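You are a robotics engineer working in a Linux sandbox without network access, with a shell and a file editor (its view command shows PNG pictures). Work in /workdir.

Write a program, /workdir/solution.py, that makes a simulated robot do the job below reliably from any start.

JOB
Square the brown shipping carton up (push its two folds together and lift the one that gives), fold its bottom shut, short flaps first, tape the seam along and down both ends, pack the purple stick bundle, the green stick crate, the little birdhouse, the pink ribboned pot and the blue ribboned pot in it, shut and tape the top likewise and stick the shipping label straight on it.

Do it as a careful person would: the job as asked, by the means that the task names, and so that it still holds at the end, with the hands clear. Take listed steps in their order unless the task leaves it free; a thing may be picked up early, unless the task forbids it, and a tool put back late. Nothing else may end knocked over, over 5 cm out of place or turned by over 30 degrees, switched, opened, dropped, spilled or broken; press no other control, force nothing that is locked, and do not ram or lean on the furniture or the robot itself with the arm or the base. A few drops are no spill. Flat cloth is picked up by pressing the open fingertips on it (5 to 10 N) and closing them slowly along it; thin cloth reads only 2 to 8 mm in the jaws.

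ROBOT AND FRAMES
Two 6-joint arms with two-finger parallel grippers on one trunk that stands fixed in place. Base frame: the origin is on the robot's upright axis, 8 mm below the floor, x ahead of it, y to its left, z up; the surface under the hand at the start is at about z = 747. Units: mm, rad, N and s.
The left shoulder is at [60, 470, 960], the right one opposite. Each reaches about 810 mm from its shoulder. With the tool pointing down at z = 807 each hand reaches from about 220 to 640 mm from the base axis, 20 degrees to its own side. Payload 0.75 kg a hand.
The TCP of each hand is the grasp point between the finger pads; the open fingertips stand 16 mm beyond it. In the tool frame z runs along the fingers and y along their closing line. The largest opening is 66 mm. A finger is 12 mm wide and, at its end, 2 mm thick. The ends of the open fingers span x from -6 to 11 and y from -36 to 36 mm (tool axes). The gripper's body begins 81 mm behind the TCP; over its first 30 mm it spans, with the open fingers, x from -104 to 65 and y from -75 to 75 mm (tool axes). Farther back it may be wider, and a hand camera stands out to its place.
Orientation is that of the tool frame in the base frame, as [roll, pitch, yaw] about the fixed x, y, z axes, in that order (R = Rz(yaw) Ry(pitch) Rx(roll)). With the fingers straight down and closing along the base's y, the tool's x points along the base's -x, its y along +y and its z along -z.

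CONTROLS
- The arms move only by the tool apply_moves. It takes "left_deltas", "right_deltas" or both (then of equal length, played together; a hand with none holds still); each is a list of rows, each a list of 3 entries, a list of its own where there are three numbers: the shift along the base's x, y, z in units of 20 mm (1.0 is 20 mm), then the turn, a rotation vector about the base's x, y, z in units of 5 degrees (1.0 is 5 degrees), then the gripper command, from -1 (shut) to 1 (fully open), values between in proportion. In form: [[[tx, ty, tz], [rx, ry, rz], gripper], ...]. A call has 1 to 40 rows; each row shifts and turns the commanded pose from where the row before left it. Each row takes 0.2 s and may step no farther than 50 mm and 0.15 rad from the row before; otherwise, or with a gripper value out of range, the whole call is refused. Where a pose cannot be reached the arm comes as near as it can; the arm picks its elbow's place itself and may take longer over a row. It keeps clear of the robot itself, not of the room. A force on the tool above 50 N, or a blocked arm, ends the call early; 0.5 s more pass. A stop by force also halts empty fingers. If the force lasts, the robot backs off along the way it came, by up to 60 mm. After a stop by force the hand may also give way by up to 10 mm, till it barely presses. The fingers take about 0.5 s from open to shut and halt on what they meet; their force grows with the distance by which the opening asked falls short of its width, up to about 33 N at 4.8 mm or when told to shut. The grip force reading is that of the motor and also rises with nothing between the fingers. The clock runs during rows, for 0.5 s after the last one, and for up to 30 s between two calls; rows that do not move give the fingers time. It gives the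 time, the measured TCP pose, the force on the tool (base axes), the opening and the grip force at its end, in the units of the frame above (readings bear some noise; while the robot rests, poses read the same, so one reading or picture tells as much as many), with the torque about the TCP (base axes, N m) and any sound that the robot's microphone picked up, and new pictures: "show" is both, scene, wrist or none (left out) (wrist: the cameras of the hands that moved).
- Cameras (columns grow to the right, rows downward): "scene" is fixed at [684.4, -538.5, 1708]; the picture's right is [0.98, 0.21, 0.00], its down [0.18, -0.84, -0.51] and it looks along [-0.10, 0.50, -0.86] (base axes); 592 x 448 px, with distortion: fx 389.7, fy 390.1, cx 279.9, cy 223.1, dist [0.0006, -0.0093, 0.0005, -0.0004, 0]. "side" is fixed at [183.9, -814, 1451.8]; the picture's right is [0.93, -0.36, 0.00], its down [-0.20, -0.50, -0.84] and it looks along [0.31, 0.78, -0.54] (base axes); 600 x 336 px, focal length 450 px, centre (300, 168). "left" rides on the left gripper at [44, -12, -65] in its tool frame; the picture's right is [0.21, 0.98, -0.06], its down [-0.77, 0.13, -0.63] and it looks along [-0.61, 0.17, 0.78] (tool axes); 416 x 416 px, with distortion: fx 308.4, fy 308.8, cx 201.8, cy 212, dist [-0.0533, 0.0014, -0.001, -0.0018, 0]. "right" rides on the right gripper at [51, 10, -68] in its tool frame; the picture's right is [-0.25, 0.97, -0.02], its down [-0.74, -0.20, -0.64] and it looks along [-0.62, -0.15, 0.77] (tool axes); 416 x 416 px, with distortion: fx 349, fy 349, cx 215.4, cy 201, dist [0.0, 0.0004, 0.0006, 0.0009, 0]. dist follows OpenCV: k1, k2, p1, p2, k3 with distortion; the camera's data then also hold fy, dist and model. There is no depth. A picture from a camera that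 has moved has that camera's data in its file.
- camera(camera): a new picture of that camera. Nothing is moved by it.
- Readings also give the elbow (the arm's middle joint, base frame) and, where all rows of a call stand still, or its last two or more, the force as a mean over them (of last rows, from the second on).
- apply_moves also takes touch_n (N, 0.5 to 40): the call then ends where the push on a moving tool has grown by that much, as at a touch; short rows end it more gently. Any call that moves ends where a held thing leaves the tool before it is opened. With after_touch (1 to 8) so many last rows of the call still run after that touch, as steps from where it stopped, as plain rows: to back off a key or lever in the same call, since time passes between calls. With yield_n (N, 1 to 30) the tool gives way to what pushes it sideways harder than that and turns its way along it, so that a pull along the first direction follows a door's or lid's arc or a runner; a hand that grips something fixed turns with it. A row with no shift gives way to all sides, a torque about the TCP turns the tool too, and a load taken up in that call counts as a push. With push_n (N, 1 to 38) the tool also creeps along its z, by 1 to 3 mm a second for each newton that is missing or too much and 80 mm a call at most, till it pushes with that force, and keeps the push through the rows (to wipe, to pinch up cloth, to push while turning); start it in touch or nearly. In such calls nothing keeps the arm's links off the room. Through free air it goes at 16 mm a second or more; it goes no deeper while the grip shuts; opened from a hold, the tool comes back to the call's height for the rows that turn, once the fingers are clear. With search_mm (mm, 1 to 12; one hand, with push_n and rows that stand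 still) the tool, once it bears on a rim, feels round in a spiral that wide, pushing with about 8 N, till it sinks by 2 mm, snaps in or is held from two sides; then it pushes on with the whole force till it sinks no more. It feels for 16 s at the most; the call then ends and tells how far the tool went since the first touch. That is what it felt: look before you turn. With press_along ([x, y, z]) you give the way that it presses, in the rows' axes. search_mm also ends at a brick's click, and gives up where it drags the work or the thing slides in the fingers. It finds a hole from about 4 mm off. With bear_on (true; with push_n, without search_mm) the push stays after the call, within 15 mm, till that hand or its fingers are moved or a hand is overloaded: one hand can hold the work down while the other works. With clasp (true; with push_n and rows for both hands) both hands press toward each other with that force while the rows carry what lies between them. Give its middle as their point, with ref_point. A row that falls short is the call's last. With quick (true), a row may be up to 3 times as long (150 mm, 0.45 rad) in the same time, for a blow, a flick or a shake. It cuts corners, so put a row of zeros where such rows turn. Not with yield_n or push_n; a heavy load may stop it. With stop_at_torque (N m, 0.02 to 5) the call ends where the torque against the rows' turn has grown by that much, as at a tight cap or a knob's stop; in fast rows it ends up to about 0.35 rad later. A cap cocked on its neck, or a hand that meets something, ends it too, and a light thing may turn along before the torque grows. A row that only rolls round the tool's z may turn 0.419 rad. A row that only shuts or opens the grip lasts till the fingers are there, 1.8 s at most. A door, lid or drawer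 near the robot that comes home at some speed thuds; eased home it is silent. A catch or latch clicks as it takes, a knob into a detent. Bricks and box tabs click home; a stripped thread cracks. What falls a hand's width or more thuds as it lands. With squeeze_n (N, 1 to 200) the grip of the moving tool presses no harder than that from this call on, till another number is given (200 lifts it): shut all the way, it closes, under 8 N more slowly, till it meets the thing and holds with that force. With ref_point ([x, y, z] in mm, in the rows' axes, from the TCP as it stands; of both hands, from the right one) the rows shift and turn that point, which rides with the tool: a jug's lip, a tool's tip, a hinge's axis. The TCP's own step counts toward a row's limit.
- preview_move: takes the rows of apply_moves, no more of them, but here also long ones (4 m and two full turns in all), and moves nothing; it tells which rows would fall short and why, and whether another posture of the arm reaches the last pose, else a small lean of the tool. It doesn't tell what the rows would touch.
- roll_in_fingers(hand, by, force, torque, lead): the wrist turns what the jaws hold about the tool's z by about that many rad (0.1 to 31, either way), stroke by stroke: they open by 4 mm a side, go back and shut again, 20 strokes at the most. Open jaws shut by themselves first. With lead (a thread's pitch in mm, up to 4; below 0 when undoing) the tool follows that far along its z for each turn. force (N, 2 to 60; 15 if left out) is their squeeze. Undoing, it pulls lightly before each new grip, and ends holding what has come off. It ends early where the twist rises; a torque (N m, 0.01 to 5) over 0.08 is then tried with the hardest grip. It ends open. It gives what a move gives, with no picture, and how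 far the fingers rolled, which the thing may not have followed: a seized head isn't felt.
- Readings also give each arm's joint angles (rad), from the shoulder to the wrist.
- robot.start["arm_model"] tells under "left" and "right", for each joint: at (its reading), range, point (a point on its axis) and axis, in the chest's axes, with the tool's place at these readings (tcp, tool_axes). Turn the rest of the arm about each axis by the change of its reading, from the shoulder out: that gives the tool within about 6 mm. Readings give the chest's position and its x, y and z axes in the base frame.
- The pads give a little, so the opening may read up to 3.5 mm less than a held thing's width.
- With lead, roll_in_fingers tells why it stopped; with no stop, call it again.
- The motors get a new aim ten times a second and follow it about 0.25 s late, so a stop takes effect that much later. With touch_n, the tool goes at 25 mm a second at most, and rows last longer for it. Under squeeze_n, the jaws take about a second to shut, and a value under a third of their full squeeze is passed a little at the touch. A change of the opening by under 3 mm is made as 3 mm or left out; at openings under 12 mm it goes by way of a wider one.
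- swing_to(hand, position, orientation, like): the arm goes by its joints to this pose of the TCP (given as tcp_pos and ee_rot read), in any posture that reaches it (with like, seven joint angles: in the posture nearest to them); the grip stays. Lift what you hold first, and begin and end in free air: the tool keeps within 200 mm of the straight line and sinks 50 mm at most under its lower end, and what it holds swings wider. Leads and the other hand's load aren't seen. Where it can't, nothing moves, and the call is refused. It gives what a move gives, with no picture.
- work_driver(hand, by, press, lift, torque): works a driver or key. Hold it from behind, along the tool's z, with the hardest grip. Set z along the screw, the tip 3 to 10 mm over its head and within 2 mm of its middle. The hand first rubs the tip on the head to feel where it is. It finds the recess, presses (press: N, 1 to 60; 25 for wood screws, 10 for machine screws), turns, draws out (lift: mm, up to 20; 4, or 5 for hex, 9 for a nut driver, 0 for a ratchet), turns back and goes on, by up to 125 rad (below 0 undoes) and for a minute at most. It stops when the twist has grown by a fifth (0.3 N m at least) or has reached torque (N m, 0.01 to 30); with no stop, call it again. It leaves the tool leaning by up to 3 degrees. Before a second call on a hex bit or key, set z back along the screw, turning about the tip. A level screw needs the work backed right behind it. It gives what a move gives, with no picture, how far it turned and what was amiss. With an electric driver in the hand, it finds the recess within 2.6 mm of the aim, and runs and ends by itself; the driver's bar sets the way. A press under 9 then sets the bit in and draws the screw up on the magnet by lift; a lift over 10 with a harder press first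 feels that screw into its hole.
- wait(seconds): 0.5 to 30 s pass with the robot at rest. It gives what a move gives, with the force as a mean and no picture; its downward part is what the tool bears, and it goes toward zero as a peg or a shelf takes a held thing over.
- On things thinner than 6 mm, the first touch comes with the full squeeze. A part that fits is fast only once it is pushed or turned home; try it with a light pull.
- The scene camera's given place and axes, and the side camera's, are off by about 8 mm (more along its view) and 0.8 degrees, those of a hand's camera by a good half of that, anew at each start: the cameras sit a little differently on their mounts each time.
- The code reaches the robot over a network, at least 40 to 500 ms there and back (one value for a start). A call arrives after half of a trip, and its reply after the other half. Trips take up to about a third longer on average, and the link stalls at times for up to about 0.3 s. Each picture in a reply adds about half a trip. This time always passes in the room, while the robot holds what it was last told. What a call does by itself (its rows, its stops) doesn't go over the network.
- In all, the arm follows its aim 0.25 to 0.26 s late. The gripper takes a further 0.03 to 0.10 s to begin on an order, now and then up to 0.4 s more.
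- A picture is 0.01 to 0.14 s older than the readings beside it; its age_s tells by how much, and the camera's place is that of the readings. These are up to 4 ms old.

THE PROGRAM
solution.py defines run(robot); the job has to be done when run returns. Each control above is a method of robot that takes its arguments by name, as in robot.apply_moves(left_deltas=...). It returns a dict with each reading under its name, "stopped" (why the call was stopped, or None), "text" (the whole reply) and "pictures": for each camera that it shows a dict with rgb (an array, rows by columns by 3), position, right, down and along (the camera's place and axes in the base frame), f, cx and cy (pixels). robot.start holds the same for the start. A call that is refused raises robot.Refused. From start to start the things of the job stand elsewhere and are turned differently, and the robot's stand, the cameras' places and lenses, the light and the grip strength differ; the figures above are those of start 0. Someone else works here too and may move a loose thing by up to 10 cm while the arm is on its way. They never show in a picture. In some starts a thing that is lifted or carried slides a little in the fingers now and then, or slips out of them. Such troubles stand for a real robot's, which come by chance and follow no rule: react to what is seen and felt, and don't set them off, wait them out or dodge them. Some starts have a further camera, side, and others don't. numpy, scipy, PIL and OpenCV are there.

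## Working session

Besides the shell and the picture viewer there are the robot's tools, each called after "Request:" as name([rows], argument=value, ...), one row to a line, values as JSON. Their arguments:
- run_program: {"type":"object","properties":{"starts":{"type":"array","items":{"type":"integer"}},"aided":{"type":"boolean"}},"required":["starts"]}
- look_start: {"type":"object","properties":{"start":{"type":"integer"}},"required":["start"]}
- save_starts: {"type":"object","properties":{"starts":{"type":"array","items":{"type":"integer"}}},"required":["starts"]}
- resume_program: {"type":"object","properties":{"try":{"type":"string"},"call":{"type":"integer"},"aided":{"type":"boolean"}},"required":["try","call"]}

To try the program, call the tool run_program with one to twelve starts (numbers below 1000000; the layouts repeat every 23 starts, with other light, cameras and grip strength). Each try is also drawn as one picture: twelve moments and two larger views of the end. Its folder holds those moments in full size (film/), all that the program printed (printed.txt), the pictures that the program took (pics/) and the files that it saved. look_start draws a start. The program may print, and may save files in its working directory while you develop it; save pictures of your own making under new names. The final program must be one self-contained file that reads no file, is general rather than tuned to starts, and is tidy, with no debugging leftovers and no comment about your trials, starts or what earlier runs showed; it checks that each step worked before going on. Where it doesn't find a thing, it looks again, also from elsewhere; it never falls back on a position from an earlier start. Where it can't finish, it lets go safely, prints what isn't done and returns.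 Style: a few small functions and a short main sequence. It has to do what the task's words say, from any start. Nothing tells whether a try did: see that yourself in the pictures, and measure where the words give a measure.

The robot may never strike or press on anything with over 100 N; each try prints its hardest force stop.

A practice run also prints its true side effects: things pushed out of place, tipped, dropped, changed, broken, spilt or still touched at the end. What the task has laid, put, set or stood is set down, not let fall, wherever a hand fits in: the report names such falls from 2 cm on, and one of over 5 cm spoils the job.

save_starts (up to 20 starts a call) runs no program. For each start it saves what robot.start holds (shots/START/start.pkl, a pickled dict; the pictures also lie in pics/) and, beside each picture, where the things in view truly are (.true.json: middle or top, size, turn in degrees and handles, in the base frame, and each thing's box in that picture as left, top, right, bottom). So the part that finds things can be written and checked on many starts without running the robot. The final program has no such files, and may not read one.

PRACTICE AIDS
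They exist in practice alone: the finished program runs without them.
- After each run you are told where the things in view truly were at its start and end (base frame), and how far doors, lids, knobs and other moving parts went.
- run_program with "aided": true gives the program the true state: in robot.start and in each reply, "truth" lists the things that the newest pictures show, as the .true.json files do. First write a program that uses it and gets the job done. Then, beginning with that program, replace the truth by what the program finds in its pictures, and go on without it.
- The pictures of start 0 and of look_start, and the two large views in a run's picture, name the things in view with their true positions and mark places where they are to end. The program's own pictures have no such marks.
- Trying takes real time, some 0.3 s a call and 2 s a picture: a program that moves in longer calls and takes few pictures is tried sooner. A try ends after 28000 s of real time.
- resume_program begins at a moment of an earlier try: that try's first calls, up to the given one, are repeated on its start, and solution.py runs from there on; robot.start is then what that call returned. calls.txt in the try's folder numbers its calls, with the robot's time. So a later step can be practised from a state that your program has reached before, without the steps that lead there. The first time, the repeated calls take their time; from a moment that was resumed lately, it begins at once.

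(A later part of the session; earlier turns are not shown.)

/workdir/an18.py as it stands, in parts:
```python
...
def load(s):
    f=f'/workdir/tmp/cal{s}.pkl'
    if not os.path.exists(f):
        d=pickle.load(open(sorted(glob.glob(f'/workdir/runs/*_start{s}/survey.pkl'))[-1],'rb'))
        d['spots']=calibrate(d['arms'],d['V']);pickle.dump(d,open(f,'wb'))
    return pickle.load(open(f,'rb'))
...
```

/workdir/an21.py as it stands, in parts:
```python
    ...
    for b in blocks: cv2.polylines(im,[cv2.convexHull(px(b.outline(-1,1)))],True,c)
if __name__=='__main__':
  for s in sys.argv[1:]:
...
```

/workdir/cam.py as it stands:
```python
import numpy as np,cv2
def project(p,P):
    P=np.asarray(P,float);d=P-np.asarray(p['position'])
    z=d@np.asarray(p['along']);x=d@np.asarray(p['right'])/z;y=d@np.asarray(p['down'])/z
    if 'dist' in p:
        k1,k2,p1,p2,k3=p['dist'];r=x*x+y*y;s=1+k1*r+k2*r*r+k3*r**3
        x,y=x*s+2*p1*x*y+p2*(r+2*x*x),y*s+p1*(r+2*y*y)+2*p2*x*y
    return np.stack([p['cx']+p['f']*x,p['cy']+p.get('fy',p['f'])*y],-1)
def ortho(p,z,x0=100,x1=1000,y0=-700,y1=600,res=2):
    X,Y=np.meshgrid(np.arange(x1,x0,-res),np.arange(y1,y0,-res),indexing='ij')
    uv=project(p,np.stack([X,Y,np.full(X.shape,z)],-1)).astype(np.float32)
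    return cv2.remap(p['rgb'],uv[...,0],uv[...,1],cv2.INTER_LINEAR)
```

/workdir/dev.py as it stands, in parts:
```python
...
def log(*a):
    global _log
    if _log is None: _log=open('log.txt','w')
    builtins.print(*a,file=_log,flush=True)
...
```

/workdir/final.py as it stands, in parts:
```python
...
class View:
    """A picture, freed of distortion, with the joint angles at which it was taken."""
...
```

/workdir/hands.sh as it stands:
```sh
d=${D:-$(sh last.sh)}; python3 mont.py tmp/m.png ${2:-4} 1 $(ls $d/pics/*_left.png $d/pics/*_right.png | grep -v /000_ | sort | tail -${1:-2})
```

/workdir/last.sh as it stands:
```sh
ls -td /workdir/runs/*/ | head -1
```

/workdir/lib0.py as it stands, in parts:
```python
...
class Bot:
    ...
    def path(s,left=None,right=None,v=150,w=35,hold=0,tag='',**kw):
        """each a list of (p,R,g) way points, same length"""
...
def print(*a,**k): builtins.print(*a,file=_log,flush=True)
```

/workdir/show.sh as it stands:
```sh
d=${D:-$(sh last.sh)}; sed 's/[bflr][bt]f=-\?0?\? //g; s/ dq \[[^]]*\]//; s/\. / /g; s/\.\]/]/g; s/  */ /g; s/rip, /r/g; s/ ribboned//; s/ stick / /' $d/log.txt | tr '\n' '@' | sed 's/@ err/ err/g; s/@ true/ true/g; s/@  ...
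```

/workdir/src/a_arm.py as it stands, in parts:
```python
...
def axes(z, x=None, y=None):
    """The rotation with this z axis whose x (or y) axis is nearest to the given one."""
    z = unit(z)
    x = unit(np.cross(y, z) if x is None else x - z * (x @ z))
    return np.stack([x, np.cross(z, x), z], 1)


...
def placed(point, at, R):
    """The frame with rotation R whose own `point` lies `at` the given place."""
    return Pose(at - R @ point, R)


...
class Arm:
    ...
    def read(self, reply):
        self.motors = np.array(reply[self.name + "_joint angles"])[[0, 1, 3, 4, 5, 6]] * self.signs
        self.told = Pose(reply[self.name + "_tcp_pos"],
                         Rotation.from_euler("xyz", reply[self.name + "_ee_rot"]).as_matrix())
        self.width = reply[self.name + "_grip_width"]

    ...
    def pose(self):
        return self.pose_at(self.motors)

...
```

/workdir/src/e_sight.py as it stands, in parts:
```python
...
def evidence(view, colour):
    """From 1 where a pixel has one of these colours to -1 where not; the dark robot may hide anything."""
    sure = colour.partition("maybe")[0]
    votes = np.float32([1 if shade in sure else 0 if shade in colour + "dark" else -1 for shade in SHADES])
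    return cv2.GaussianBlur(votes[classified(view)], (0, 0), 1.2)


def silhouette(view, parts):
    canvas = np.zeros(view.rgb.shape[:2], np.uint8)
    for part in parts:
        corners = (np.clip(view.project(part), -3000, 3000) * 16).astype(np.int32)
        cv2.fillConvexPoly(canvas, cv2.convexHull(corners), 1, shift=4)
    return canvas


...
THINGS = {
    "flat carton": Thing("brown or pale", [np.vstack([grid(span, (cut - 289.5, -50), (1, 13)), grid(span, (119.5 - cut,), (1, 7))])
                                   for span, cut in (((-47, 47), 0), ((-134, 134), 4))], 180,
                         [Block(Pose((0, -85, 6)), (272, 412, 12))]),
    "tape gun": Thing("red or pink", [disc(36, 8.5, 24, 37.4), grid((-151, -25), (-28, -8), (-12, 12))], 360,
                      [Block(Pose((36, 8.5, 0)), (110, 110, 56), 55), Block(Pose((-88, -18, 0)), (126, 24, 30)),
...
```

Request:
resume_program(try="098_start40", call=138, aided=true)

```text
start 40: the program ran to its end; ended at 1114 s after 390 calls; force stops 1, the hardest at 62 N; side effects: pc carton back bottom is still touched; pc gun is still touched; picture: runs/102_start40/film.png
truly, at the start (base frame, mm): brown shipping carton middle [445.0, 88.0, 736.0], turned -83.0 degrees; purple stick bundle middle [526.0, 286.0, 747.0], turned 154.0 degrees; brown shipping carton inside top [400.0, 82.0, 823.0], turned -83.0 degrees; green stick crate middle [582.0, 342.0, 751.0], turned 142.0 degrees; little birdhouse middle [645.0, 234.0, 766.0], turned 29.0 degrees; pink ribboned pot middle [732.0, 263.0, 765.0], turned 120.0 degrees; blue ribboned pot middle [416.0, 310.0, 765.0], turned 159.0 degrees; shipping label middle [658.0, -364.0, 810.0], turned -120.0 degrees; brown shipping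 carton back bottom flap middle [372.0, -92.0, 746.0], turned to 0.0 degrees (shut 90.0, open 0.0); brown shipping carton back wall middle [465.0, -81.0, 746.0], turned to 178.0 degrees (shut 90.0, open 0.0); brown shipping carton front bottom flap middle [351.0, 76.0, 736.0], turned to 0.0 degrees (shut 90.0, open 0.0); brown shipping carton left bottom flap middle [351.0, 112.0, 743.0], turned to 0.0 degrees (shut 90.0, open 0.0); brown shipping carton left wall middle [440.0, 123.0, 743.0], turned to 2.0 degrees (shut 90.0, open 0.0); brown shipping carton back top flap middle [558.0, -70.0, 746.0], turned to 0.0 degrees (shut 90.0, open 0.0); brown shipping carton front top flap middle [538.0, 99.0, 736.0], turned to 0.0 degrees (shut 90.0, open 0.0); brown shipping carton left top flap middle [530.0, 133.0, 743.0], turned to 0.0 degrees (shut 90.0, open 0.0)
truly, at the end (base frame, mm): brown shipping carton middle [376.0, -110.0, 871.0], turned -40.0 degrees; purple stick bundle middle [526.0, 286.0, 747.0], turned 154.0 degrees; brown shipping carton inside top [432.0, -44.0, 916.0], turned -40.0 degrees; green stick crate middle [582.0, 342.0, 751.0], turned 142.0 degrees; little birdhouse middle [645.0, 234.0, 766.0], turned 29.0 degrees; pink ribboned pot middle [716.0, 278.0, 765.0], turned 119.0 degrees; blue ribboned pot middle [416.0, 310.0, 765.0], turned 159.0 degrees; shipping label middle [658.0, -364.0, 810.0], turned -120.0 degrees; red tape gun middle [276.0, 112.0, 1021.0], turned -48.0 degrees; brown shipping carton left bottom flap middle [373.0, 4.0, 918.0], turned to 90.0 degrees (shut 90.0, open 0.0); brown shipping carton back bottom flap middle [465.0, -14.0, 922.0], turned to 90.3 degrees (shut 90.0, open 0.0); brown shipping carton left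 wall middle [341.0, 33.0, 871.0], turned to 87.9 degrees (shut 90.0, open 0.0); brown shipping carton back wall middle [492.0, 19.0, 871.0], turned to 92.1 degrees (shut 90.0, open 0.0); brown shipping carton front bottom flap middle [404.0, -77.0, 922.0], turned to 90.3 degrees (shut 90.0, open 0.0); brown shipping carton right bottom flap middle [496.0, -95.0, 918.0], turned to 90.0 degrees (shut 90.0, open 0.0); brown shipping carton left top flap middle [341.0, 32.0, 781.0], turned to 0.1 degrees (shut 90.0, open 0.0)
truly, parts that move: brown shipping carton back bottom flap turns from 90 (shut) to 0 (open) degrees: 0 at the start, -4.5 to 90.3 on the way, 90.3 at the end; brown shipping carton back wall turns from 90 (shut) to 0 (open) degrees: 178 at the start, 90 to 178 on the way, 92.1 at the end; brown shipping carton front bottom flap turns from 90 (shut) to 0 (open) degrees: 0 at the start, 0 to 90.3 on the way, 90.3 at the end; brown shipping carton left bottom flap turns from 90 (shut) to 0 (open) degrees: 0 at the start, -0.2 to 96.9 on the way, 90 at the end; brown shipping carton left wall turns from 90 (shut) to 0 (open) degrees: 2 at the start, 2 to 90 on the way, 87.9 at the end; brown shipping carton back top flap turns from 90 (shut) to 0 (open) degrees: 0 at the start, -0.3 to 2.4 on the way, 2.3 at the end; brown shipping carton front top flap turns from 90 (shut) to 0 (open) degrees: 0 at the start, 0 to 1 on the way, 1 at the end; brown shipping carton left top flap turns from 90 (shut) to 0 (open) degrees: 0 at the start, 0 to 0.3 on the way, 0.1 at the end
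```

```bash
cd /workdir && sh show.sh | tail -42; cat tmp/o1 tmp/o2
```

```text
297 saw+ flat carton [437 56 736] -3 0.98 err [1 1]
306 saw flat carton [437 54 736] -1 1.00 err [0 -1]
320 saw flat carton [432 78 736] -7 0.99 err [1 1]
326 saw flat carton [431 78 736] -7 0.96 err [0 1]
351 wanted [1.3 8.2] miss [4.9 1 ] 0 span 408
 F 37 19
 F 41 24
 F 44 25
 F 41 21
 span 408
362 saw flat carton [430 84 736] -5 0.97 err [-6 0]
369 saw flat carton [432 84 736] -5 0.96 err [-4 0]
381 wanted [1.1 9.1] miss [0.8 0.1] 0.6 span 412
 F 25 18
 F 33 23
 F 28 21
 F 25 15
 span 401
404 box [424 -29 815] moved [2 -2] -1 shear 27 [0 0 0 0] 0.98 4 true bw=118 walls off [1 0 0] [1 -1 -1] [0 0 -1] [2 -1 0]
== mark 407 2 squaring the carton 251s clock 816
412 near 0.97
413 flap 2.5
432 box [374 -41 872] moved [-6 -13] 1 shear 19 [-1 2 -1 -1] 0.98 4 true bw=110 walls off [2 -1 -1] [1 1 -1] [0 -1 -1] [3 1 -1]
== mark 432 3 standing it up 45s clock 881
438 near 0.92
 pinch 2.2 2.4
447 box [380 -28 872] moved [0 0] -2 shear 0 [0 56 0 95] 0.97 2 true lbf=50 rbf=100 bw=90 walls off [3 -1 -1] [2 -1 -1] [3 -2 -1] [3 -1 -1]
!! STOP call 456 stopped in row 1 (left hand): the held thing left the tool; the commanded pose is now the measured one
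485 box [412 -32 872] moved [32 -5] 15 shear 0 [90 90 90 90] 0.98 2 true bw=92 walls off [4 -1 -1] [-1 3 -1] [1 0 -1]
489 saw tape gun [426 -344 765] 0 0.91 err [1 2]
492 grip tape gun right 21.7
 gun True centre [-2 -1 -1] dip -6 swing 0 ~ rip
 roller [-1 -130 -3] ~ rip ~ rrrip
 roller [-4 -46 13] ~ rrip
 roller [-5 19 13] ~ rip ~ rrip ~ rip
 roller [-3 155 4]
 roller [0 126 -16]
 roller [1 119 -15]
 roller [2 111 -15]
TROUBLE no tape comes off the roll ['run_tape83', 'lay_tape51']
== mark 528 trouble
HALT Halt() [16, 9, 121, 57, 11, 95, 59, 137]
0 flat to [465 80 753] -12; back [17 -56] -21; stowage 6.0 l-15[-12 0 -150] l-30[24 -48 -60] l15[12 84 -90] l15[-48 48 0] l-52[-36 -72 -120]; <pack 22>; back [0 0] 0
1 flat to [465 40 752] -6; aside tape gun right [402 -386] to [402 -394] 0; TROUBLE the right arm has no room for its work ['run_tape74', 'take_gun27', 'pick_up81', 'approach36', 'plan79', 'choose124']; == mark 76 trouble; TROUBLE the right arm has no room for its work ['run_tape74', 'take_gun27', 'pick_up81', 'approach36', 'plan79', 'choose124']; == mark 82 trouble; TROUBLE the right arm has no room for its work ['run_tape74', 'take_gun27', 'pick_up81', 'approach36', 'plan79', 'choose124']; == mark 88 trouble; TROUBLE the right arm has no room for its work ['run_tape74', 'take_gun27', 'pick_up81', 'approach36', 'plan79', 'choose124']; == mark 94 trouble; TROUBLE the right arm has no room for its work ['seal11', 'tape_seam95', 'persist57', 'run_tape74', 'take_gun27', 'pick_up81', 'approach36', 'plan79', 'choose124']
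2 flat to [430 80 735] 0; aside tape gun right [436 -189] to [530 -333] -21; <make_room 9>; back [109 -17] -21; stowage 6.0 l0[0 48 -120] l-30[24 -36 -60] l42[-36 -60 60] l15[48 36 180] l-30[-48 60 165]; <pack 22>; back [68 -36] -34
3 flat to [430 100 753] 0; aside purple bundle left [474 262] to [474 307] -10; aside little birdhouse left [617 60] to [617 95] -10; back [36 -56] 0; stowage 4.5 l-30[12 -48 -75] l-15[-24 60 150] l-30[48 24 -15] l-42[-36 -84 -120] l-30[-48 -12 -150]; <pack 15>; back [0 0] 0
Traceback (most recent call last):
  File "/workdir/src/m_main.py", line 57, in persist
    return step(rig)
  File "/workdir/src/i_tape.py", line 74, in run_tape
    take_gun(rig)
    ~~~~~~~~^^^^^
  File "/workdir/src/i_tape.py", line 27, in take_gun
    pick_up(rig, rig.right, "tape gun", [GUN_GRIP])
    ~~~~~~~^^^^^^^^^^^^^^^^^^^^^^^^^^^^^^^^^^^^^^^^
  File "/workdir/src/f_carry.py", line 81, in pick_up
    grip = approach(rig, name, plan)[arm][-1].to
           ~~~~~~~~^^^^^^^^^^^^^^^^^
  File "/workdir/src/f_carry.py", line 36, in approach
    ways = plan(before[name])
  File "/workdir/src/f_carry.py", line 79, in plan
    return {arm: rig.choose(arm, (reaching(name, pose @ hold) for hold in grips), [name])}
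                 ~~~~~~~~~~^^^^^^^^^^^^^^^^^^^^^^^^^^^^^^^^^^^^^^^^^^^^^^^^^^^^^^^^^^^^^^
  File "/workdir/src/c_rig.py", line 124, in choose
    raise Trouble(f"the {arm.name} arm has no room for its work")
dev.Trouble: the right arm has no room for its work

During handling of the above exception, another exception occurred:

Traceback (most recent call last):
  File "/workdir/an25.py", line 11, in <module>
    try: step(rig);time.time()-t>8 and o.append('<%s %.0f>'%(step.__name__,time.time()-t))
         ~~~~^^^^^
  File "/workdir/src/m_main.py", line 11, in seal
    tape_seam(rig, rig.carton.bulk()[0].filling() if rig.packed else turning_space(rig))
    ~~~~~~~~~^^^^^^^^^^^^^^^^^^^^^^^^^^^^^^^^^^^^^^^^^^^^^^^^^^^^^^^^^^^^^^^^^^^^^^^^^^^
  File "/workdir/src/i_tape.py", line 95, in tape_seam
    persist(rig, run_tape, [right])
    ~~~~~~~^^^^^^^^^^^^^^^^^^^^^^^^
  File "/workdir/src/m_main.py", line 59, in persist
    trouble_log(rig)
    ~~~~~~~~~~~^^^^^
  File "/workdir/dev.py", line 137, in trouble_log
    if len(TROUBLES)>MOST[0]: raise Halt()
                              ^^^^^^^^^^^^
dev.Halt
12 flat to [430 -20 737] 0; aside purple bundle left [355 141] to [355 197] 0; aside green crate left [484 144] to [530 152] 0; back [0 0] 0; stowage 4.5 l-30[-24 -12 -150] l-15[-36 60 150] l-42[-24 -84 -105] l-30[24 -36 -75] l-15[48 36 -15]; <pack 18>; back [0 0] 0
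13 flat to [430 120 746] -6; back [56 -80] -10; stowage 5.5 l-30[24 0 -60] l-30[-24 -48 -120] l-15[0 84 90] l15[-48 36 15] l-42[24 -84 -75]; <pack 19>; back [0 0] 0
14 flat to [430 60 734] -12; aside blue pot left [608 144] to [634 144] 0; back [0 -46] -21; stowage 5.5 l-15[-12 12 -135] l-30[24 -48 -60] l15[0 84 -75] l15[-48 48 15] l-42[-24 -84 -105]; <pack 18>; back [0 0] -10
15 flat to [430 120 746] 0; aside tape gun right [454 -237] to [489 -272] -10; back [94 26] 65; stowage 5.5 l0[0 36 -75] l-42[-36 -60 -135] l-15[-48 36 -165] l-42[24 -84 -75] l-15[48 36 -15]; <pack 17>; back [0 -9] 0
16 flat to [430 40 743] -12; aside tape gun right [424 -357] to [415 -374] 0; aside blue pot left [603 120] to [630 103] 0; TROUBLE the right arm has no room for its work ['run_tape74', 'take_gun27', 'pick_up81', 'approach36', 'plan79', 'choose124']; == mark 86 trouble; TROUBLE the right arm has no room for its work ['run_tape74', 'take_gun27', 'pick_up81', 'approach36', 'plan79', 'choose124']; == mark 92 trouble; TROUBLE the right arm has no room for its work ['run_tape74', 'take_gun27', 'pick_up81', 'approach36', 'plan79', 'choose124']; == mark 98 trouble; TROUBLE the right arm has no room for its work ['run_tape74', 'take_gun27', 'pick_up81', 'approach36', 'plan79', 'choose124']; == mark 104 trouble; TROUBLE the right arm has no room for its work ['seal11', 'tape_seam95', 'persist57', 'run_tape74', 'take_gun27', 'pick_up81', 'approach36', 'plan79', 'choose124']
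17 flat to [450 80 736] -12; aside tape gun right [422 -336] to [422 -336] -10; aside pink pot left [733 268] to [724 285] 0; back [26 -46] -21; stowage 7.5 l-15[-12 0 -150] l-30[24 -48 -60] l15[12 84 -90] l-42[-36 -72 -135] l-15[-48 48 180]; <pack 16>; back [0 0] -10
18 flat to [430 80 739] 0; back [9 -46] 0; stowage 6.0 l-30[24 -48 -60] l-15[-12 60 135] l-42[-36 -72 -120] l-30[48 24 -30] l-30[-48 12 -165]; <pack 17>; back [0 0] 0
19 flat to [430 60 740] -12; aside little birdhouse right [619 -38] to [628 -147] 10; back [26 -36] -10; stowage 6.5 l0[0 36 -60] l-30[-24 -48 -135] r-42[36 -72 -45] l15[48 48 180] l-30[-48 24 -165]; <pack 17>; back [0 0] 0
Traceback (most recent call last):
  File "/workdir/src/m_main.py", line 57, in persist
    return step(rig)
  File "/workdir/src/i_tape.py", line 74, in run_tape
    take_gun(rig)
    ~~~~~~~~^^^^^
  File "/workdir/src/i_tape.py", line 27, in take_gun
    pick_up(rig, rig.right, "tape gun", [GUN_GRIP])
    ~~~~~~~^^^^^^^^^^^^^^^^^^^^^^^^^^^^^^^^^^^^^^^^
  File "/workdir/src/f_carry.py", line 81, in pick_up
    grip = approach(rig, name, plan)[arm][-1].to
           ~~~~~~~~^^^^^^^^^^^^^^^^^
  File "/workdir/src/f_carry.py", line 36, in approach
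    ways = plan(before[name])
  File "/workdir/src/f_carry.py", line 79, in plan
    return {arm: rig.choose(arm, (reaching(name, pose @ hold) for hold in grips), [name])}
                 ~~~~~~~~~~^^^^^^^^^^^^^^^^^^^^^^^^^^^^^^^^^^^^^^^^^^^^^^^^^^^^^^^^^^^^^^
  File "/workdir/src/c_rig.py", line 124, in choose
    raise Trouble(f"the {arm.name} arm has no room for its work")
dev.Trouble: the right arm has no room for its work

During handling of the above exception, another exception occurred:

Traceback (most recent call last):
  File "/workdir/an25.py", line 11, in <module>
    try: step(rig);time.time()-t>8 and o.append('<%s %.0f>'%(step.__name__,time.time()-t))
         ~~~~^^^^^
  File "/workdir/src/m_main.py", line 11, in seal
    tape_seam(rig, rig.carton.bulk()[0].filling() if rig.packed else turning_space(rig))
    ~~~~~~~~~^^^^^^^^^^^^^^^^^^^^^^^^^^^^^^^^^^^^^^^^^^^^^^^^^^^^^^^^^^^^^^^^^^^^^^^^^^^
  File "/workdir/src/i_tape.py", line 95, in tape_seam
    persist(rig, run_tape, [right])
    ~~~~~~~^^^^^^^^^^^^^^^^^^^^^^^^
  File "/workdir/src/m_main.py", line 59, in persist
    trouble_log(rig)
    ~~~~~~~~~~~^^^^^
  File "/workdir/dev.py", line 137, in trouble_log
    if len(TROUBLES)>MOST[0]: raise Halt()
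                              ^^^^^^^^^^^^
dev.Halt
```

View /workdir/tmp/m.png

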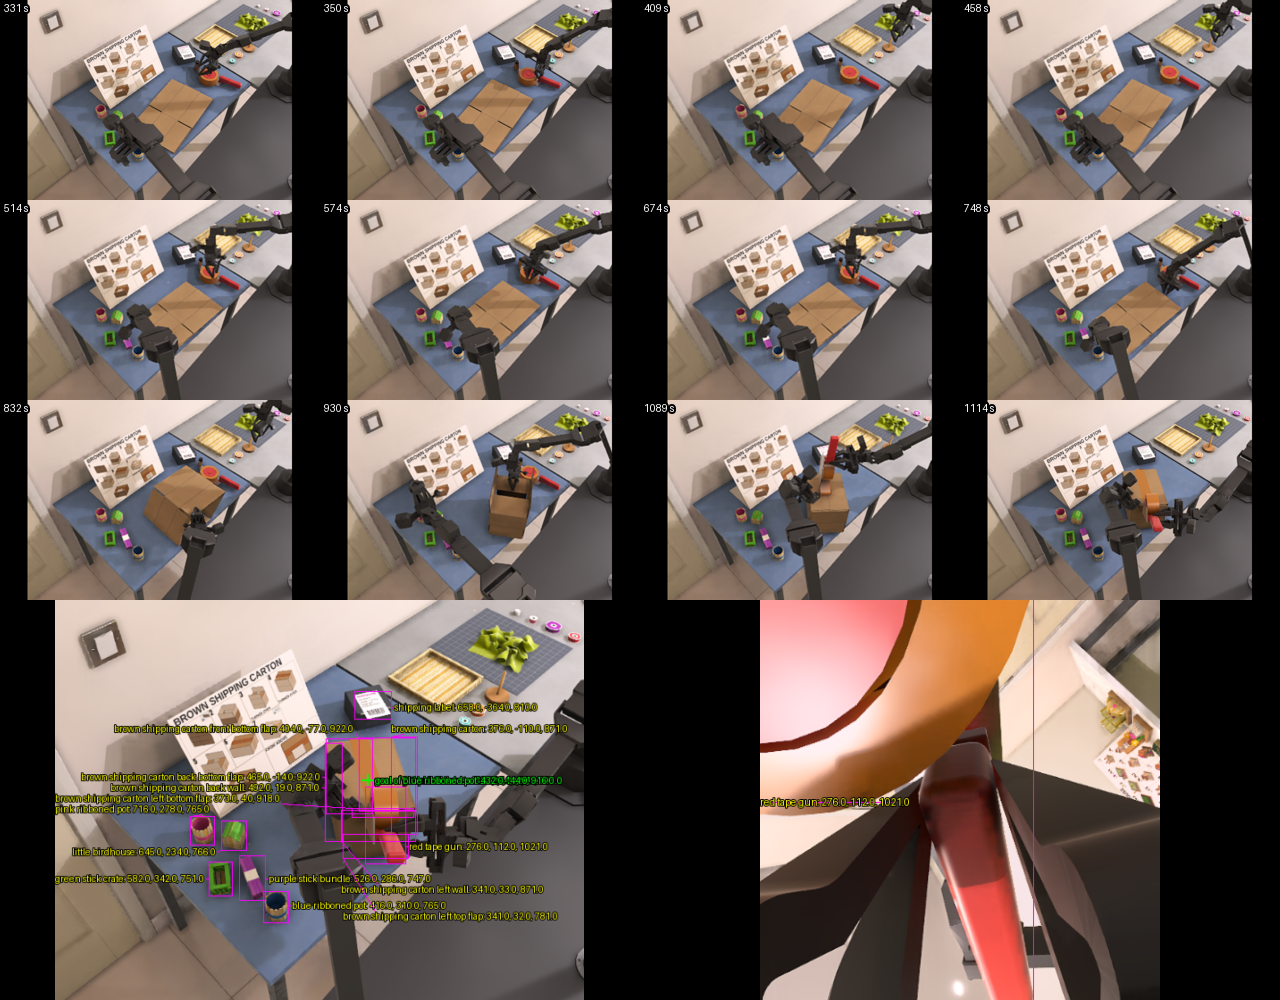

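```bash
cd /workdir && sh show.sh | head -n -42 | cut -c1-230; echo; D=runs/094_start40 sh show.sh | sed -n 10,34p | cut -c1-200
```

```text
flat to [450 100 736] -12
aside tape gun right [423 -335] to [423 -335] -10
141 saw tape gun [426 -335 765] 12 0.99 err [7 1]
!! STOP call 145 stopped in row 7 (right hand): the force on the tool passed its limit at 62 N (the readings are from after the
TROUBLE stopped in row 7 (right hand): the force on the tool passed its limit at 62 N (the readings are from after the stop); the commanded pose is now the measured one ['make_room93', 'put_
== mark 146 trouble
flat to [430 80 736] -6
aside tape gun right [426 -335] to [426 -344] -10
162 saw tape gun [429 -333 765] 11 0.98 err [6 1]
168 grip tape gun right 21.7
176 saw tape gun [431 -346 765] 2 0.98 err [7 0]
aside pink pot left [734 267] to [717 284] 0
183 saw pink pot [732 267 736] 0 0.90 err [-1 2]
193 grip pink pot left 47.7
202 saw pink pot [715 281 736] 0 0.93 err [-1 1]
== mark 203 1 making room 69s clock 458
213 saw flat carton [446 89 736] 9 1.00 err [1 -1]
224 saw flat carton [430 80 736] -5 0.99 err [0 -1]
232 saw flat carton [427 80 736] -4 0.96 err [-4 0]
255 wanted [1.1 8.6] miss [ 4.2 -0 ] 0 span 409
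 F 37 20
 F 40 24
 F 43 24
 F 40 22
 span 410
266 saw flat carton [433 82 736] -2 0.96 err [-4 0]
273 saw flat carton [437 83 736] -2 0.96 err [0 1]
287 wanted [1.4 9.9] miss [0.7 0.7] 0.6 span 388
294 saw flat carton [436 55 736] -3 0.97 err [0 0]

== mark 138 0 finding the things 274s clock 336
flat to [450 100 736] -12
aside pink pot left [734 267] to [717 284] 0
143 saw pink pot [731 268 736] 0 0.92 err [-1 3]
151 grip pink pot left 47.9
163 saw pink pot [717 284 736] 0 0.92 err [-1 3]
== mark 164 1 making room 42s clock 403
174 saw flat carton [445 89 736] 9 1.00 err [0 -1]
186 saw flat carton [451 100 736] -12 0.99 err [0 0]
193 saw flat carton [444 101 736] -10 0.96 err [-7 1]
210 wanted [1.5 8.9] miss [-0.1 0.7] 0.6 span 411
 F 23 17
 F 25 25
 F 23 21
 F 24 15
 span 401
235 box [434 -13 815] moved [11 -4] -0 shear 28 [0 0 0 0] 0.98 4 true bw=118 walls off [0 0 0] [1 -1 0] [0 0 -1] [2 0 0]
== mark 236 2 squaring the carton 87s clock 552
239 near 0.96
240 flap 2.5
260 box [384 -39 872] moved [4 -11] -2 shear 17 [-1 2 -2 -1] 0.97 4 true bw=108 walls off [2 0 -1] [1 1 -1] [1 0 -1] [3 1 -1]
== mark 260 3 standing it up 36s clock 614
269 near 0.93
 pinch 2.2 2.4
283 box [379 -29 872] moved [-1 -1] -1 shear 0 [0 55 0 95] 0.97 2 true lbf=51 rbf=100 bw=91 walls off [3 -3 -1] [0 1 -1] [2 0 -1]
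```

```bash
cd /workdir && for s in 25 35 36 37 38 39 41 42 43 44 45; do echo "$s: $(grep -E 'roller|  end|gun True|heard|TROUBLE' runs/094_start$s/log.txt | sed -E 's/ *~ [0-9]+ heard: */~/; s/ *roller//; s/ *gun True centre \[[^]]*\]//; s/swing/sw/; s/TROUBLE(.{20}).*/T\1/; s/r+ip[^,]*/r/g' | tr '\n' ' ' | cut -c1-620)"; done; grep -E "heard" runs/102_start40/log.txt
```

```text
25: T the tape gun slippe  dip -13 sw 0  [1 -119 4]  [1 -107 6]  [2 -96 11] T no tape comes off t  dip -34 sw 3  [0 -114 3]  [0 -104 7]  [1 -96 11] T no tape comes off t  dip -20 sw 1  [2 -118 4]  [2 -109 10]  [2 -101 15] T no tape comes off t  dip -10 sw 0  [0 -129 -2]  [1 -117 1]  [1 -109 5] T no tape comes off t T no tape comes off t 
35:  dip -5 sw 1 ~r ~r  [-1 -130 -4] ~r ~r, r, r ~r, r  [-2 22 14] ~r, r ~r, r  [-2 156 6] ~r  [2 132 -12] ~r    end [1 129 -36] ~snap  dip -1 sw -4  dip -6 sw 1 ~r  [-1 -131 -6] ~r ~r, r, r ~r, r  [-2 22 13] ~r, r  [-3 155 5] ~snap, r  [-1 130 -14] ~r    end [0 128 -33] ~snap  dip -2 sw -5 T the tape does not c  dip -4 sw 0 ~r ~r  [-1 -129 -5] ~r ~r, r, r ~r, r  [-3 22 13] ~r, r ~r, r  [-4 154 6] ~r  [-1 130 -13] ~r    end [-1 126 -33] ~snap  dip -1 sw -5 T stopped in row 7 (r T the fingers did not T the fingers did not T the fingers did not 
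36:  dip -0 sw -0 ~r ~r  [1 -135 -6] ~r ~r, r, r ~r, r  [-2 20 14] ~r ~r, r ~r, r  [-2 157 6] ~r  [1 133 -16]    end [1 133 -34] ~snap  dip 0 sw -1  dip -1 sw 0 ~r ~r  [-1 -136 -8] ~r ~r, r, r ~r, r  [-3 20 13] ~r, r ~r, r  [-5 156 6] ~r T stopped in row 2 (r T stopped in row 4 (r T stopped in row 6 (r T stopped in row 4 (r T stopped in row 4 (r ~snap T stopped in row 4 (r 
37:  dip -0 sw -0 ~r ~r  [1 -131 -4] ~r ~r, r, r ~r, r  [-6 22 15] ~r, r ~r, r  [-2 158 6] ~r  [0 132 -14]    end [0 131 -33] ~snap  dip -0 sw -4 T the fingers missed  T the fingers missed  T the fingers missed  T the fingers missed  
38:  dip 1 sw -1 ~r ~r  [0 -135 -5] ~r ~r, r, r ~r, r  [-2 21 12] ~r, r, r ~r, r  [-2 156 4] ~r  [-1 136 -19]    end [0 135 -32] ~snap  dip 0 sw -2  dip 0 sw -2 ~r ~r  [-1 -135 -8] ~r ~r, r, r ~r  [-2 20 10] ~r, r, r ~r, r  [-4 155 7] ~r  [-4 135 -16] ~r    end [-3 134 -32] ~snap  dip 0 sw -2 T stopped in row 7 (r 
39:  dip 0 sw 0 ~r ~r  [2 -121 6] ~r ~r, r, r ~r, r  [-1 22 8] ~r, r, r ~r, r  [-2 156 4] ~r  [1 133 -17] ~r    end [-1 131 -32] ~snap  dip -0 sw -1 T the fingers missed  T the fingers missed   dip 1 sw -0 ~r ~r  [-2 -132 -8] ~r ~r, r, r ~r, r  [-3 21 9] ~r, r, r ~r, r  [-5 156 5] ~r  [0 136 -16] ~r    end [0 134 -33] ~snap  dip 1 sw -2 
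41:  dip 0 sw 1 ~r ~r  [1 -133 -2] ~r, r, r ~r, r  [-2 20 11] ~r, r, r ~r, r  [-2 157 5] ~r  [0 132 -17] ~r    end [1 131 -36] ~snap  dip -0 sw -0  dip -0 sw -0 ~r ~r  [-2 -132 -6] ~r ~r, r, r ~r, r  [-1 21 13] ~r, r, r ~r, r  [-4 156 5] ~r  [-3 138 -13] ~r ~r    end [-3 133 -36] ~snap  dip -0 sw -0 T stopped in row 1 (r T stopped in row 1 (r T stopped in row 1 (r T stopped in row 1 (r 
42:  dip 1 sw 0 ~r ~r  [-1 -131 -8] ~r ~r, r, r ~r, r  [-3 22 8] ~r, r, r ~r, r  [-5 156 6] ~r  [-2 132 -18]    end [-2 130 -33] ~snap  dip 0 sw -2 T stopped in row 2 (l T the blue ribboned p T the blue ribboned p T the blue ribboned p 
43:  dip -0 sw 0 ~r ~r  [-1 -129 -5] ~r ~r, r, r ~r, r  [-1 22 15] ~r, r ~r, r  [-2 155 6] ~r  [1 132 -12] ~r    end [2 129 -35] ~snap  dip 0 sw -3  dip -1 sw 1 ~r ~r  [-2 -130 -5] ~r ~r, r, r ~r, r  [-1 22 17] ~r, r ~r, r  [-3 155 6] ~r  [0 132 -13] ~r    end [0 130 -34] ~snap  dip 1 sw -4 
44:  dip -26 sw 1  [1 -116 2]  [3 -104 6]  [2 -93 9] T no tape comes off t  dip -26 sw 1  [3 -116 3]  [6 -104 7]  [7 -90 12] T no tape comes off t  dip -18 sw 1 T stopped in row 4 (r  dip -19 sw 1  [-6 -113 -61] T stopped in row 4 (r T stopped in row 4 (r  dip -22 sw 1 T stopped in row 2 (r 
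45:  dip -0 sw -0 ~r  [1 -126 -1] ~r  [-3 -13 8] ~snap  [-2 151 12] T no tape comes off t  dip -1 sw -1 ~r ~r  [-4 -130 -1] ~r ~r, r T the right arm canno ~snap T stopped in row 4 (r T stopped in row 8 (r T stopped in row 8 (r ~thud, thud, thud, thud T the right arm has n 
  ~ 505 heard: rip
  ~ 508 heard: rip
  ~ 509 heard: rip, rip, rip
  ~ 510 heard: rip, rip
  ~ 517 heard: rip
  ~ 518 heard: rip, rip
  ~ 520 heard: rip
```

```bash
cd /workdir && ls runs/102_start40/pics | tail -4; ls runs/102_start40/film; cat zoom.py
```

```text
553_right.json
553_right.png
582_scene.json
582_scene.png
00_331s.png
01_350s.png
02_409s.png
03_458s.png
04_514s.png
05_574s.png
06_674s.png
07_748s.png
08_832s.png
09_930s.png
10_1089s.png
11_1114s.png
"""zoom.py cam radius x y z [calls...]: crops of the newest try about a point"""
import sys,glob,pickle,subprocess,os,numpy as np,cv2
from cam import project
d=os.environ.get('D') or subprocess.getoutput('sh last.sh');cam=sys.argv[1];r=float(sys.argv[2]);P=np.array(sys.argv[3:6],float);out=[]
for c in cam.split(','):
  for f in sorted(glob.glob(d+f'/c*_{c}.pkl'),key=lambda f:int(f.split('/c')[-1].split('_')[0])):
    n=f.split('/c')[-1].split('_')[0]
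    if sys.argv[6:] and str(int(n)) not in sys.argv[6:]: continue
    p=pickle.load(open(f,'rb'))['pic'];u,v=project(p,P);s=200/(r*p['f']/np.linalg.norm(P-p['position']))
    im=cv2.warpAffine(p['rgb'][...,::-1],np.array([[s,0,200-s*u],[0,s,200-s*v]]),(400,400),flags=cv2.INTER_CUBIC);cv2.putText(im,n,(3,14),0,.5,(0,255,255));out.append(im)
k=min(4,len(out));out+=[out[0]*0]*(-len(out)%k)
cv2.imwrite('tmp/m.png',np.vstack([np.hstack(out[i:i+k]) for i in range(0,len(out),k)]))
```

```bash
cd /workdir && sed -n 1,95p src/d_camera.py; grep -n "GUN_GRIP =" src_old7/f_carry.py; head -c 600 runs/102_start40/pics/553_right.json; echo; grep -n "camera" runs/102_start40/calls.txt | tail -3; ls runs/102_start40/pics | tail -12
```

```text
# ---------------------------------------------------------------- cameras and calibration

def nudge(values):
    """A small shift in mm and turn in degrees."""
    return Pose(values[:3], spin(np.radians(values[3:6])))


def lens(focal, centre):
    return np.vstack([np.column_stack([np.diag(focal), centre]), Z])


class Camera:
    """A hand's camera: its lens, its place on the tool and its colour cast."""

    def __init__(self, arm, picture):
        self.arm, self.zoom, self.grey = arm, 1.0, np.ones(3)
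        self.mount = self.told = arm.told.inv @ Pose(picture["position"], axes(picture["along"], vec(*picture["right"])))
        self.focal = vec(picture["f"], picture.get("fy", picture["f"]))
        self.centre = vec(picture["cx"], picture["cy"]) - 0.5
        self.size = picture["rgb"].shape[1::-1]
        K = lens(self.focal, self.centre)
        self.maps = cv2.initUndistortRectifyMap(K, vec(*picture.get("dist", [0] * 5)), None, K, self.size, cv2.CV_32FC1)


class View:
    """A picture, freed of distortion, with the joint angles at which it was taken."""

    def __init__(self, camera, picture):
        self.camera, self.motors, self.opening = camera, camera.arm.motors, round(camera.arm.width)
        self.rgb = cv2.remap(picture["rgb"], *camera.maps, cv2.INTER_CUBIC, borderMode=cv2.BORDER_REPLICATE)
        self.update()

    def update(self):
        self.pose = self.camera.arm.pose_at(self.motors) @ self.camera.mount
        self.focal = self.camera.focal * self.camera.zoom
        self.unproject = self.pose.R @ np.linalg.inv(lens(self.focal, self.camera.centre))

    def project(self, points):
        local = (points - self.pose.p) @ self.pose.R
        return local[..., :2] / np.maximum(local[..., 2:], 5) * self.focal + self.camera.centre

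    def sample(self, picture, points):
        """A picture's values where it shows rows of points; zero outside it."""
        return cv2.remap(picture, self.project(points).astype(np.float32), None, cv2.INTER_LINEAR)


def snap(rig, arm):
    rig.go(arm, None)
    return View(arm.camera, rig.robot.camera(camera=arm.name)["pictures"][arm.name])


def look(rig, arm, target, places, roll=0):
    """A list with a view of the target from the first of these places that the arm can take its camera to, if any."""
    ways = ([Step(Pose(place, axes(target - place, y=-X) @ turn(Z, 180 + arm.side * (roll + more))) @ arm.camera.mount.inv, OPEN)]
            for place in places for more in sorted(range(-150, 181, 30), key=abs))
    try:
        way = rig.choose(arm, ways, enough=20, least=12)
    except Trouble:
        return []
    rig.travel({arm: way})
    return [snap(rig, arm)]


def park(rig, *arms):
    rig.travel({arm: [Step(Pose((290, 430 * arm.side, 1080), DOWN), OPEN)] for arm in arms})


def matched(views):
    """Pairs of pixels that seem to show the same spot, and the views that they lie in."""
    sift, features = cv2.SIFT_create(700, contrastThreshold=0.02, enable_precise_upscale=True), []
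    for k, view in enumerate(views):
        keys, looks = sift.detectAndCompute(view.rgb, None)
        if len(keys) > 10:
            features.append((k, np.array([key.pt for key in keys]), np.sqrt(looks / looks.sum(1, keepdims=True))))
    pixels, owners = [], []
    for (a, at_a, looks_a), (b, at_b, looks_b) in combinations(features, 2):
        unlike = 1 - looks_a @ looks_b.T
        best, (first, second) = unlike.argmin(1), np.partition(unlike, 1, 1)[:, :2].T
        good = (first < 0.6 * second) & (unlike.argmin(0)[best] == np.arange(len(best)))
        good &= np.linalg.norm(at_a - at_b[best], axis=1) > 6
        pixels += zip(at_a[good], at_b[best[good]])
        owners += [(a, b)] * good.sum()
    return np.reshape(pixels, (-1, 2, 2)), np.reshape(owners, (-1, 2)).astype(int)


def crossing(views, pixels, owners):
    """Where the rays of matched pixels pass each other, and by how many pixels they miss."""
    eyes = np.array([view.pose.p for view in views])[owners]
    u, v = np.einsum("nkij,nkj->kni", np.array([view.unproject for view in views])[owners], np.insert(pixels, 2, 1, -1))
    between = eyes[:, 1] - eyes[:, 0]
    normal, across_u, across_v = np.cross(u, v), np.cross(between, u), np.cross(between, v)
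    depth = (across_v * normal).sum(1) / (normal * normal).sum(1)
    miss = (normal * between).sum(1) / np.sqrt((across_u ** 2 + across_v ** 2).sum(1))
10:GUN_GRIP = placed(TIP, vec(-37, -17, -8), axes(-Z, X))
{"position": [547.5, -275.2, 1054.5], "right": [-0.4425, 0.4899, 0.7511], "down": [0.0236, -0.8309, 0.5559], "along": [0.8964, 0.2637, 0.3562], "f": 299.5, "cx": 208.7, "cy": 213.7, "fy": 299.3, "dist": [-0.014, 0.0135, -0.0005, 0.0013, 0], "model": "radial", "age_s": 0.121}
489:489 1020.6 s camera
500:500 1051.5 s camera
528:528 1114.2 s camera
497_left.json
497_left.png
534_right.json
534_right.png
537_right.json
537_right.png
541_right.json
541_right.png
553_right.json
553_right.png
582_scene.json
582_scene.png
```

```bash
cd /workdir && cat > an35.py <<'E'
from dev import *
import json,os
def held(run):
    d=f'runs/{run}';rig=pickle.load(open(sorted(glob.glob(d+'/mark*.pkl'))[-1],'rb'))['rig'];R=rig['right'];R.width=21.7
    L=re.findall(r'gun True centre \[(.*?)\] dip (\S+) swing (\S+)',open(d+'/log.txt').read());out=[]
    for f in sorted(glob.glob(d+'/pics/*_right.png'),key=lambda f:int(os.path.basename(f).split('_')[0])):
        j=json.load(open(f[:-3]+'json'))
        if j['along'][2]>-0.2 and j['position'][2]>850:
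            v=View(R.camera,dict(rgb=cv2.imread(f)[...,::-1].copy()))
            if (evidence(v,'red or pink')>.5).mean()>.08: out.append(v)
    return R,out,L
if __name__=='__main__':
  ims=[]
  for run in ['102_start40']+['094_start%d'%s for s in (25,35,36,38,43,44)]:
    R,V,L=held(run);print(run,len(V),len(L));G=GUN_GRIP if run[0]=='1' else placed(TIP, vec(-37, -17, -8), axes(-Z, X))
    for v,l in list(zip(V,L))[:2 if run[-2:] in('25','35','43') else 1]:
        im=v.rgb.copy();P=R.pose@G.inv
        cv2.drawContours(im,cv2.findContours(silhouette(v,[P(p) for p in THINGS['tape gun'].parts]),cv2.RETR_LIST,cv2.CHAIN_APPROX_NONE)[0],-1,(0,255,0),1)
        cv2.drawContours(im,cv2.findContours(np.uint8(evidence(v,'red or pink')>.5),cv2.RETR_LIST,cv2.CHAIN_APPROX_NONE)[0],-1,(0,200,255),1)
        cv2.putText(im,run[-2:]+' '+' '.join(l),(5,20),0,.6,(255,255,0),2);ims.append(cv2.resize(im,(320,320),interpolation=cv2.INTER_AREA))
  cv2.imwrite('tmp/m.png',np.vstack([np.hstack(ims[:5]),np.hstack(ims[5:10])])[...,::-1])
E
python3 an35.py
```

```text
102_start40 1 1
094_start25 4 4
094_start35 6 6
094_start36 3 3
094_start38 2 4
094_start43 4 4
094_start44 5 5
```

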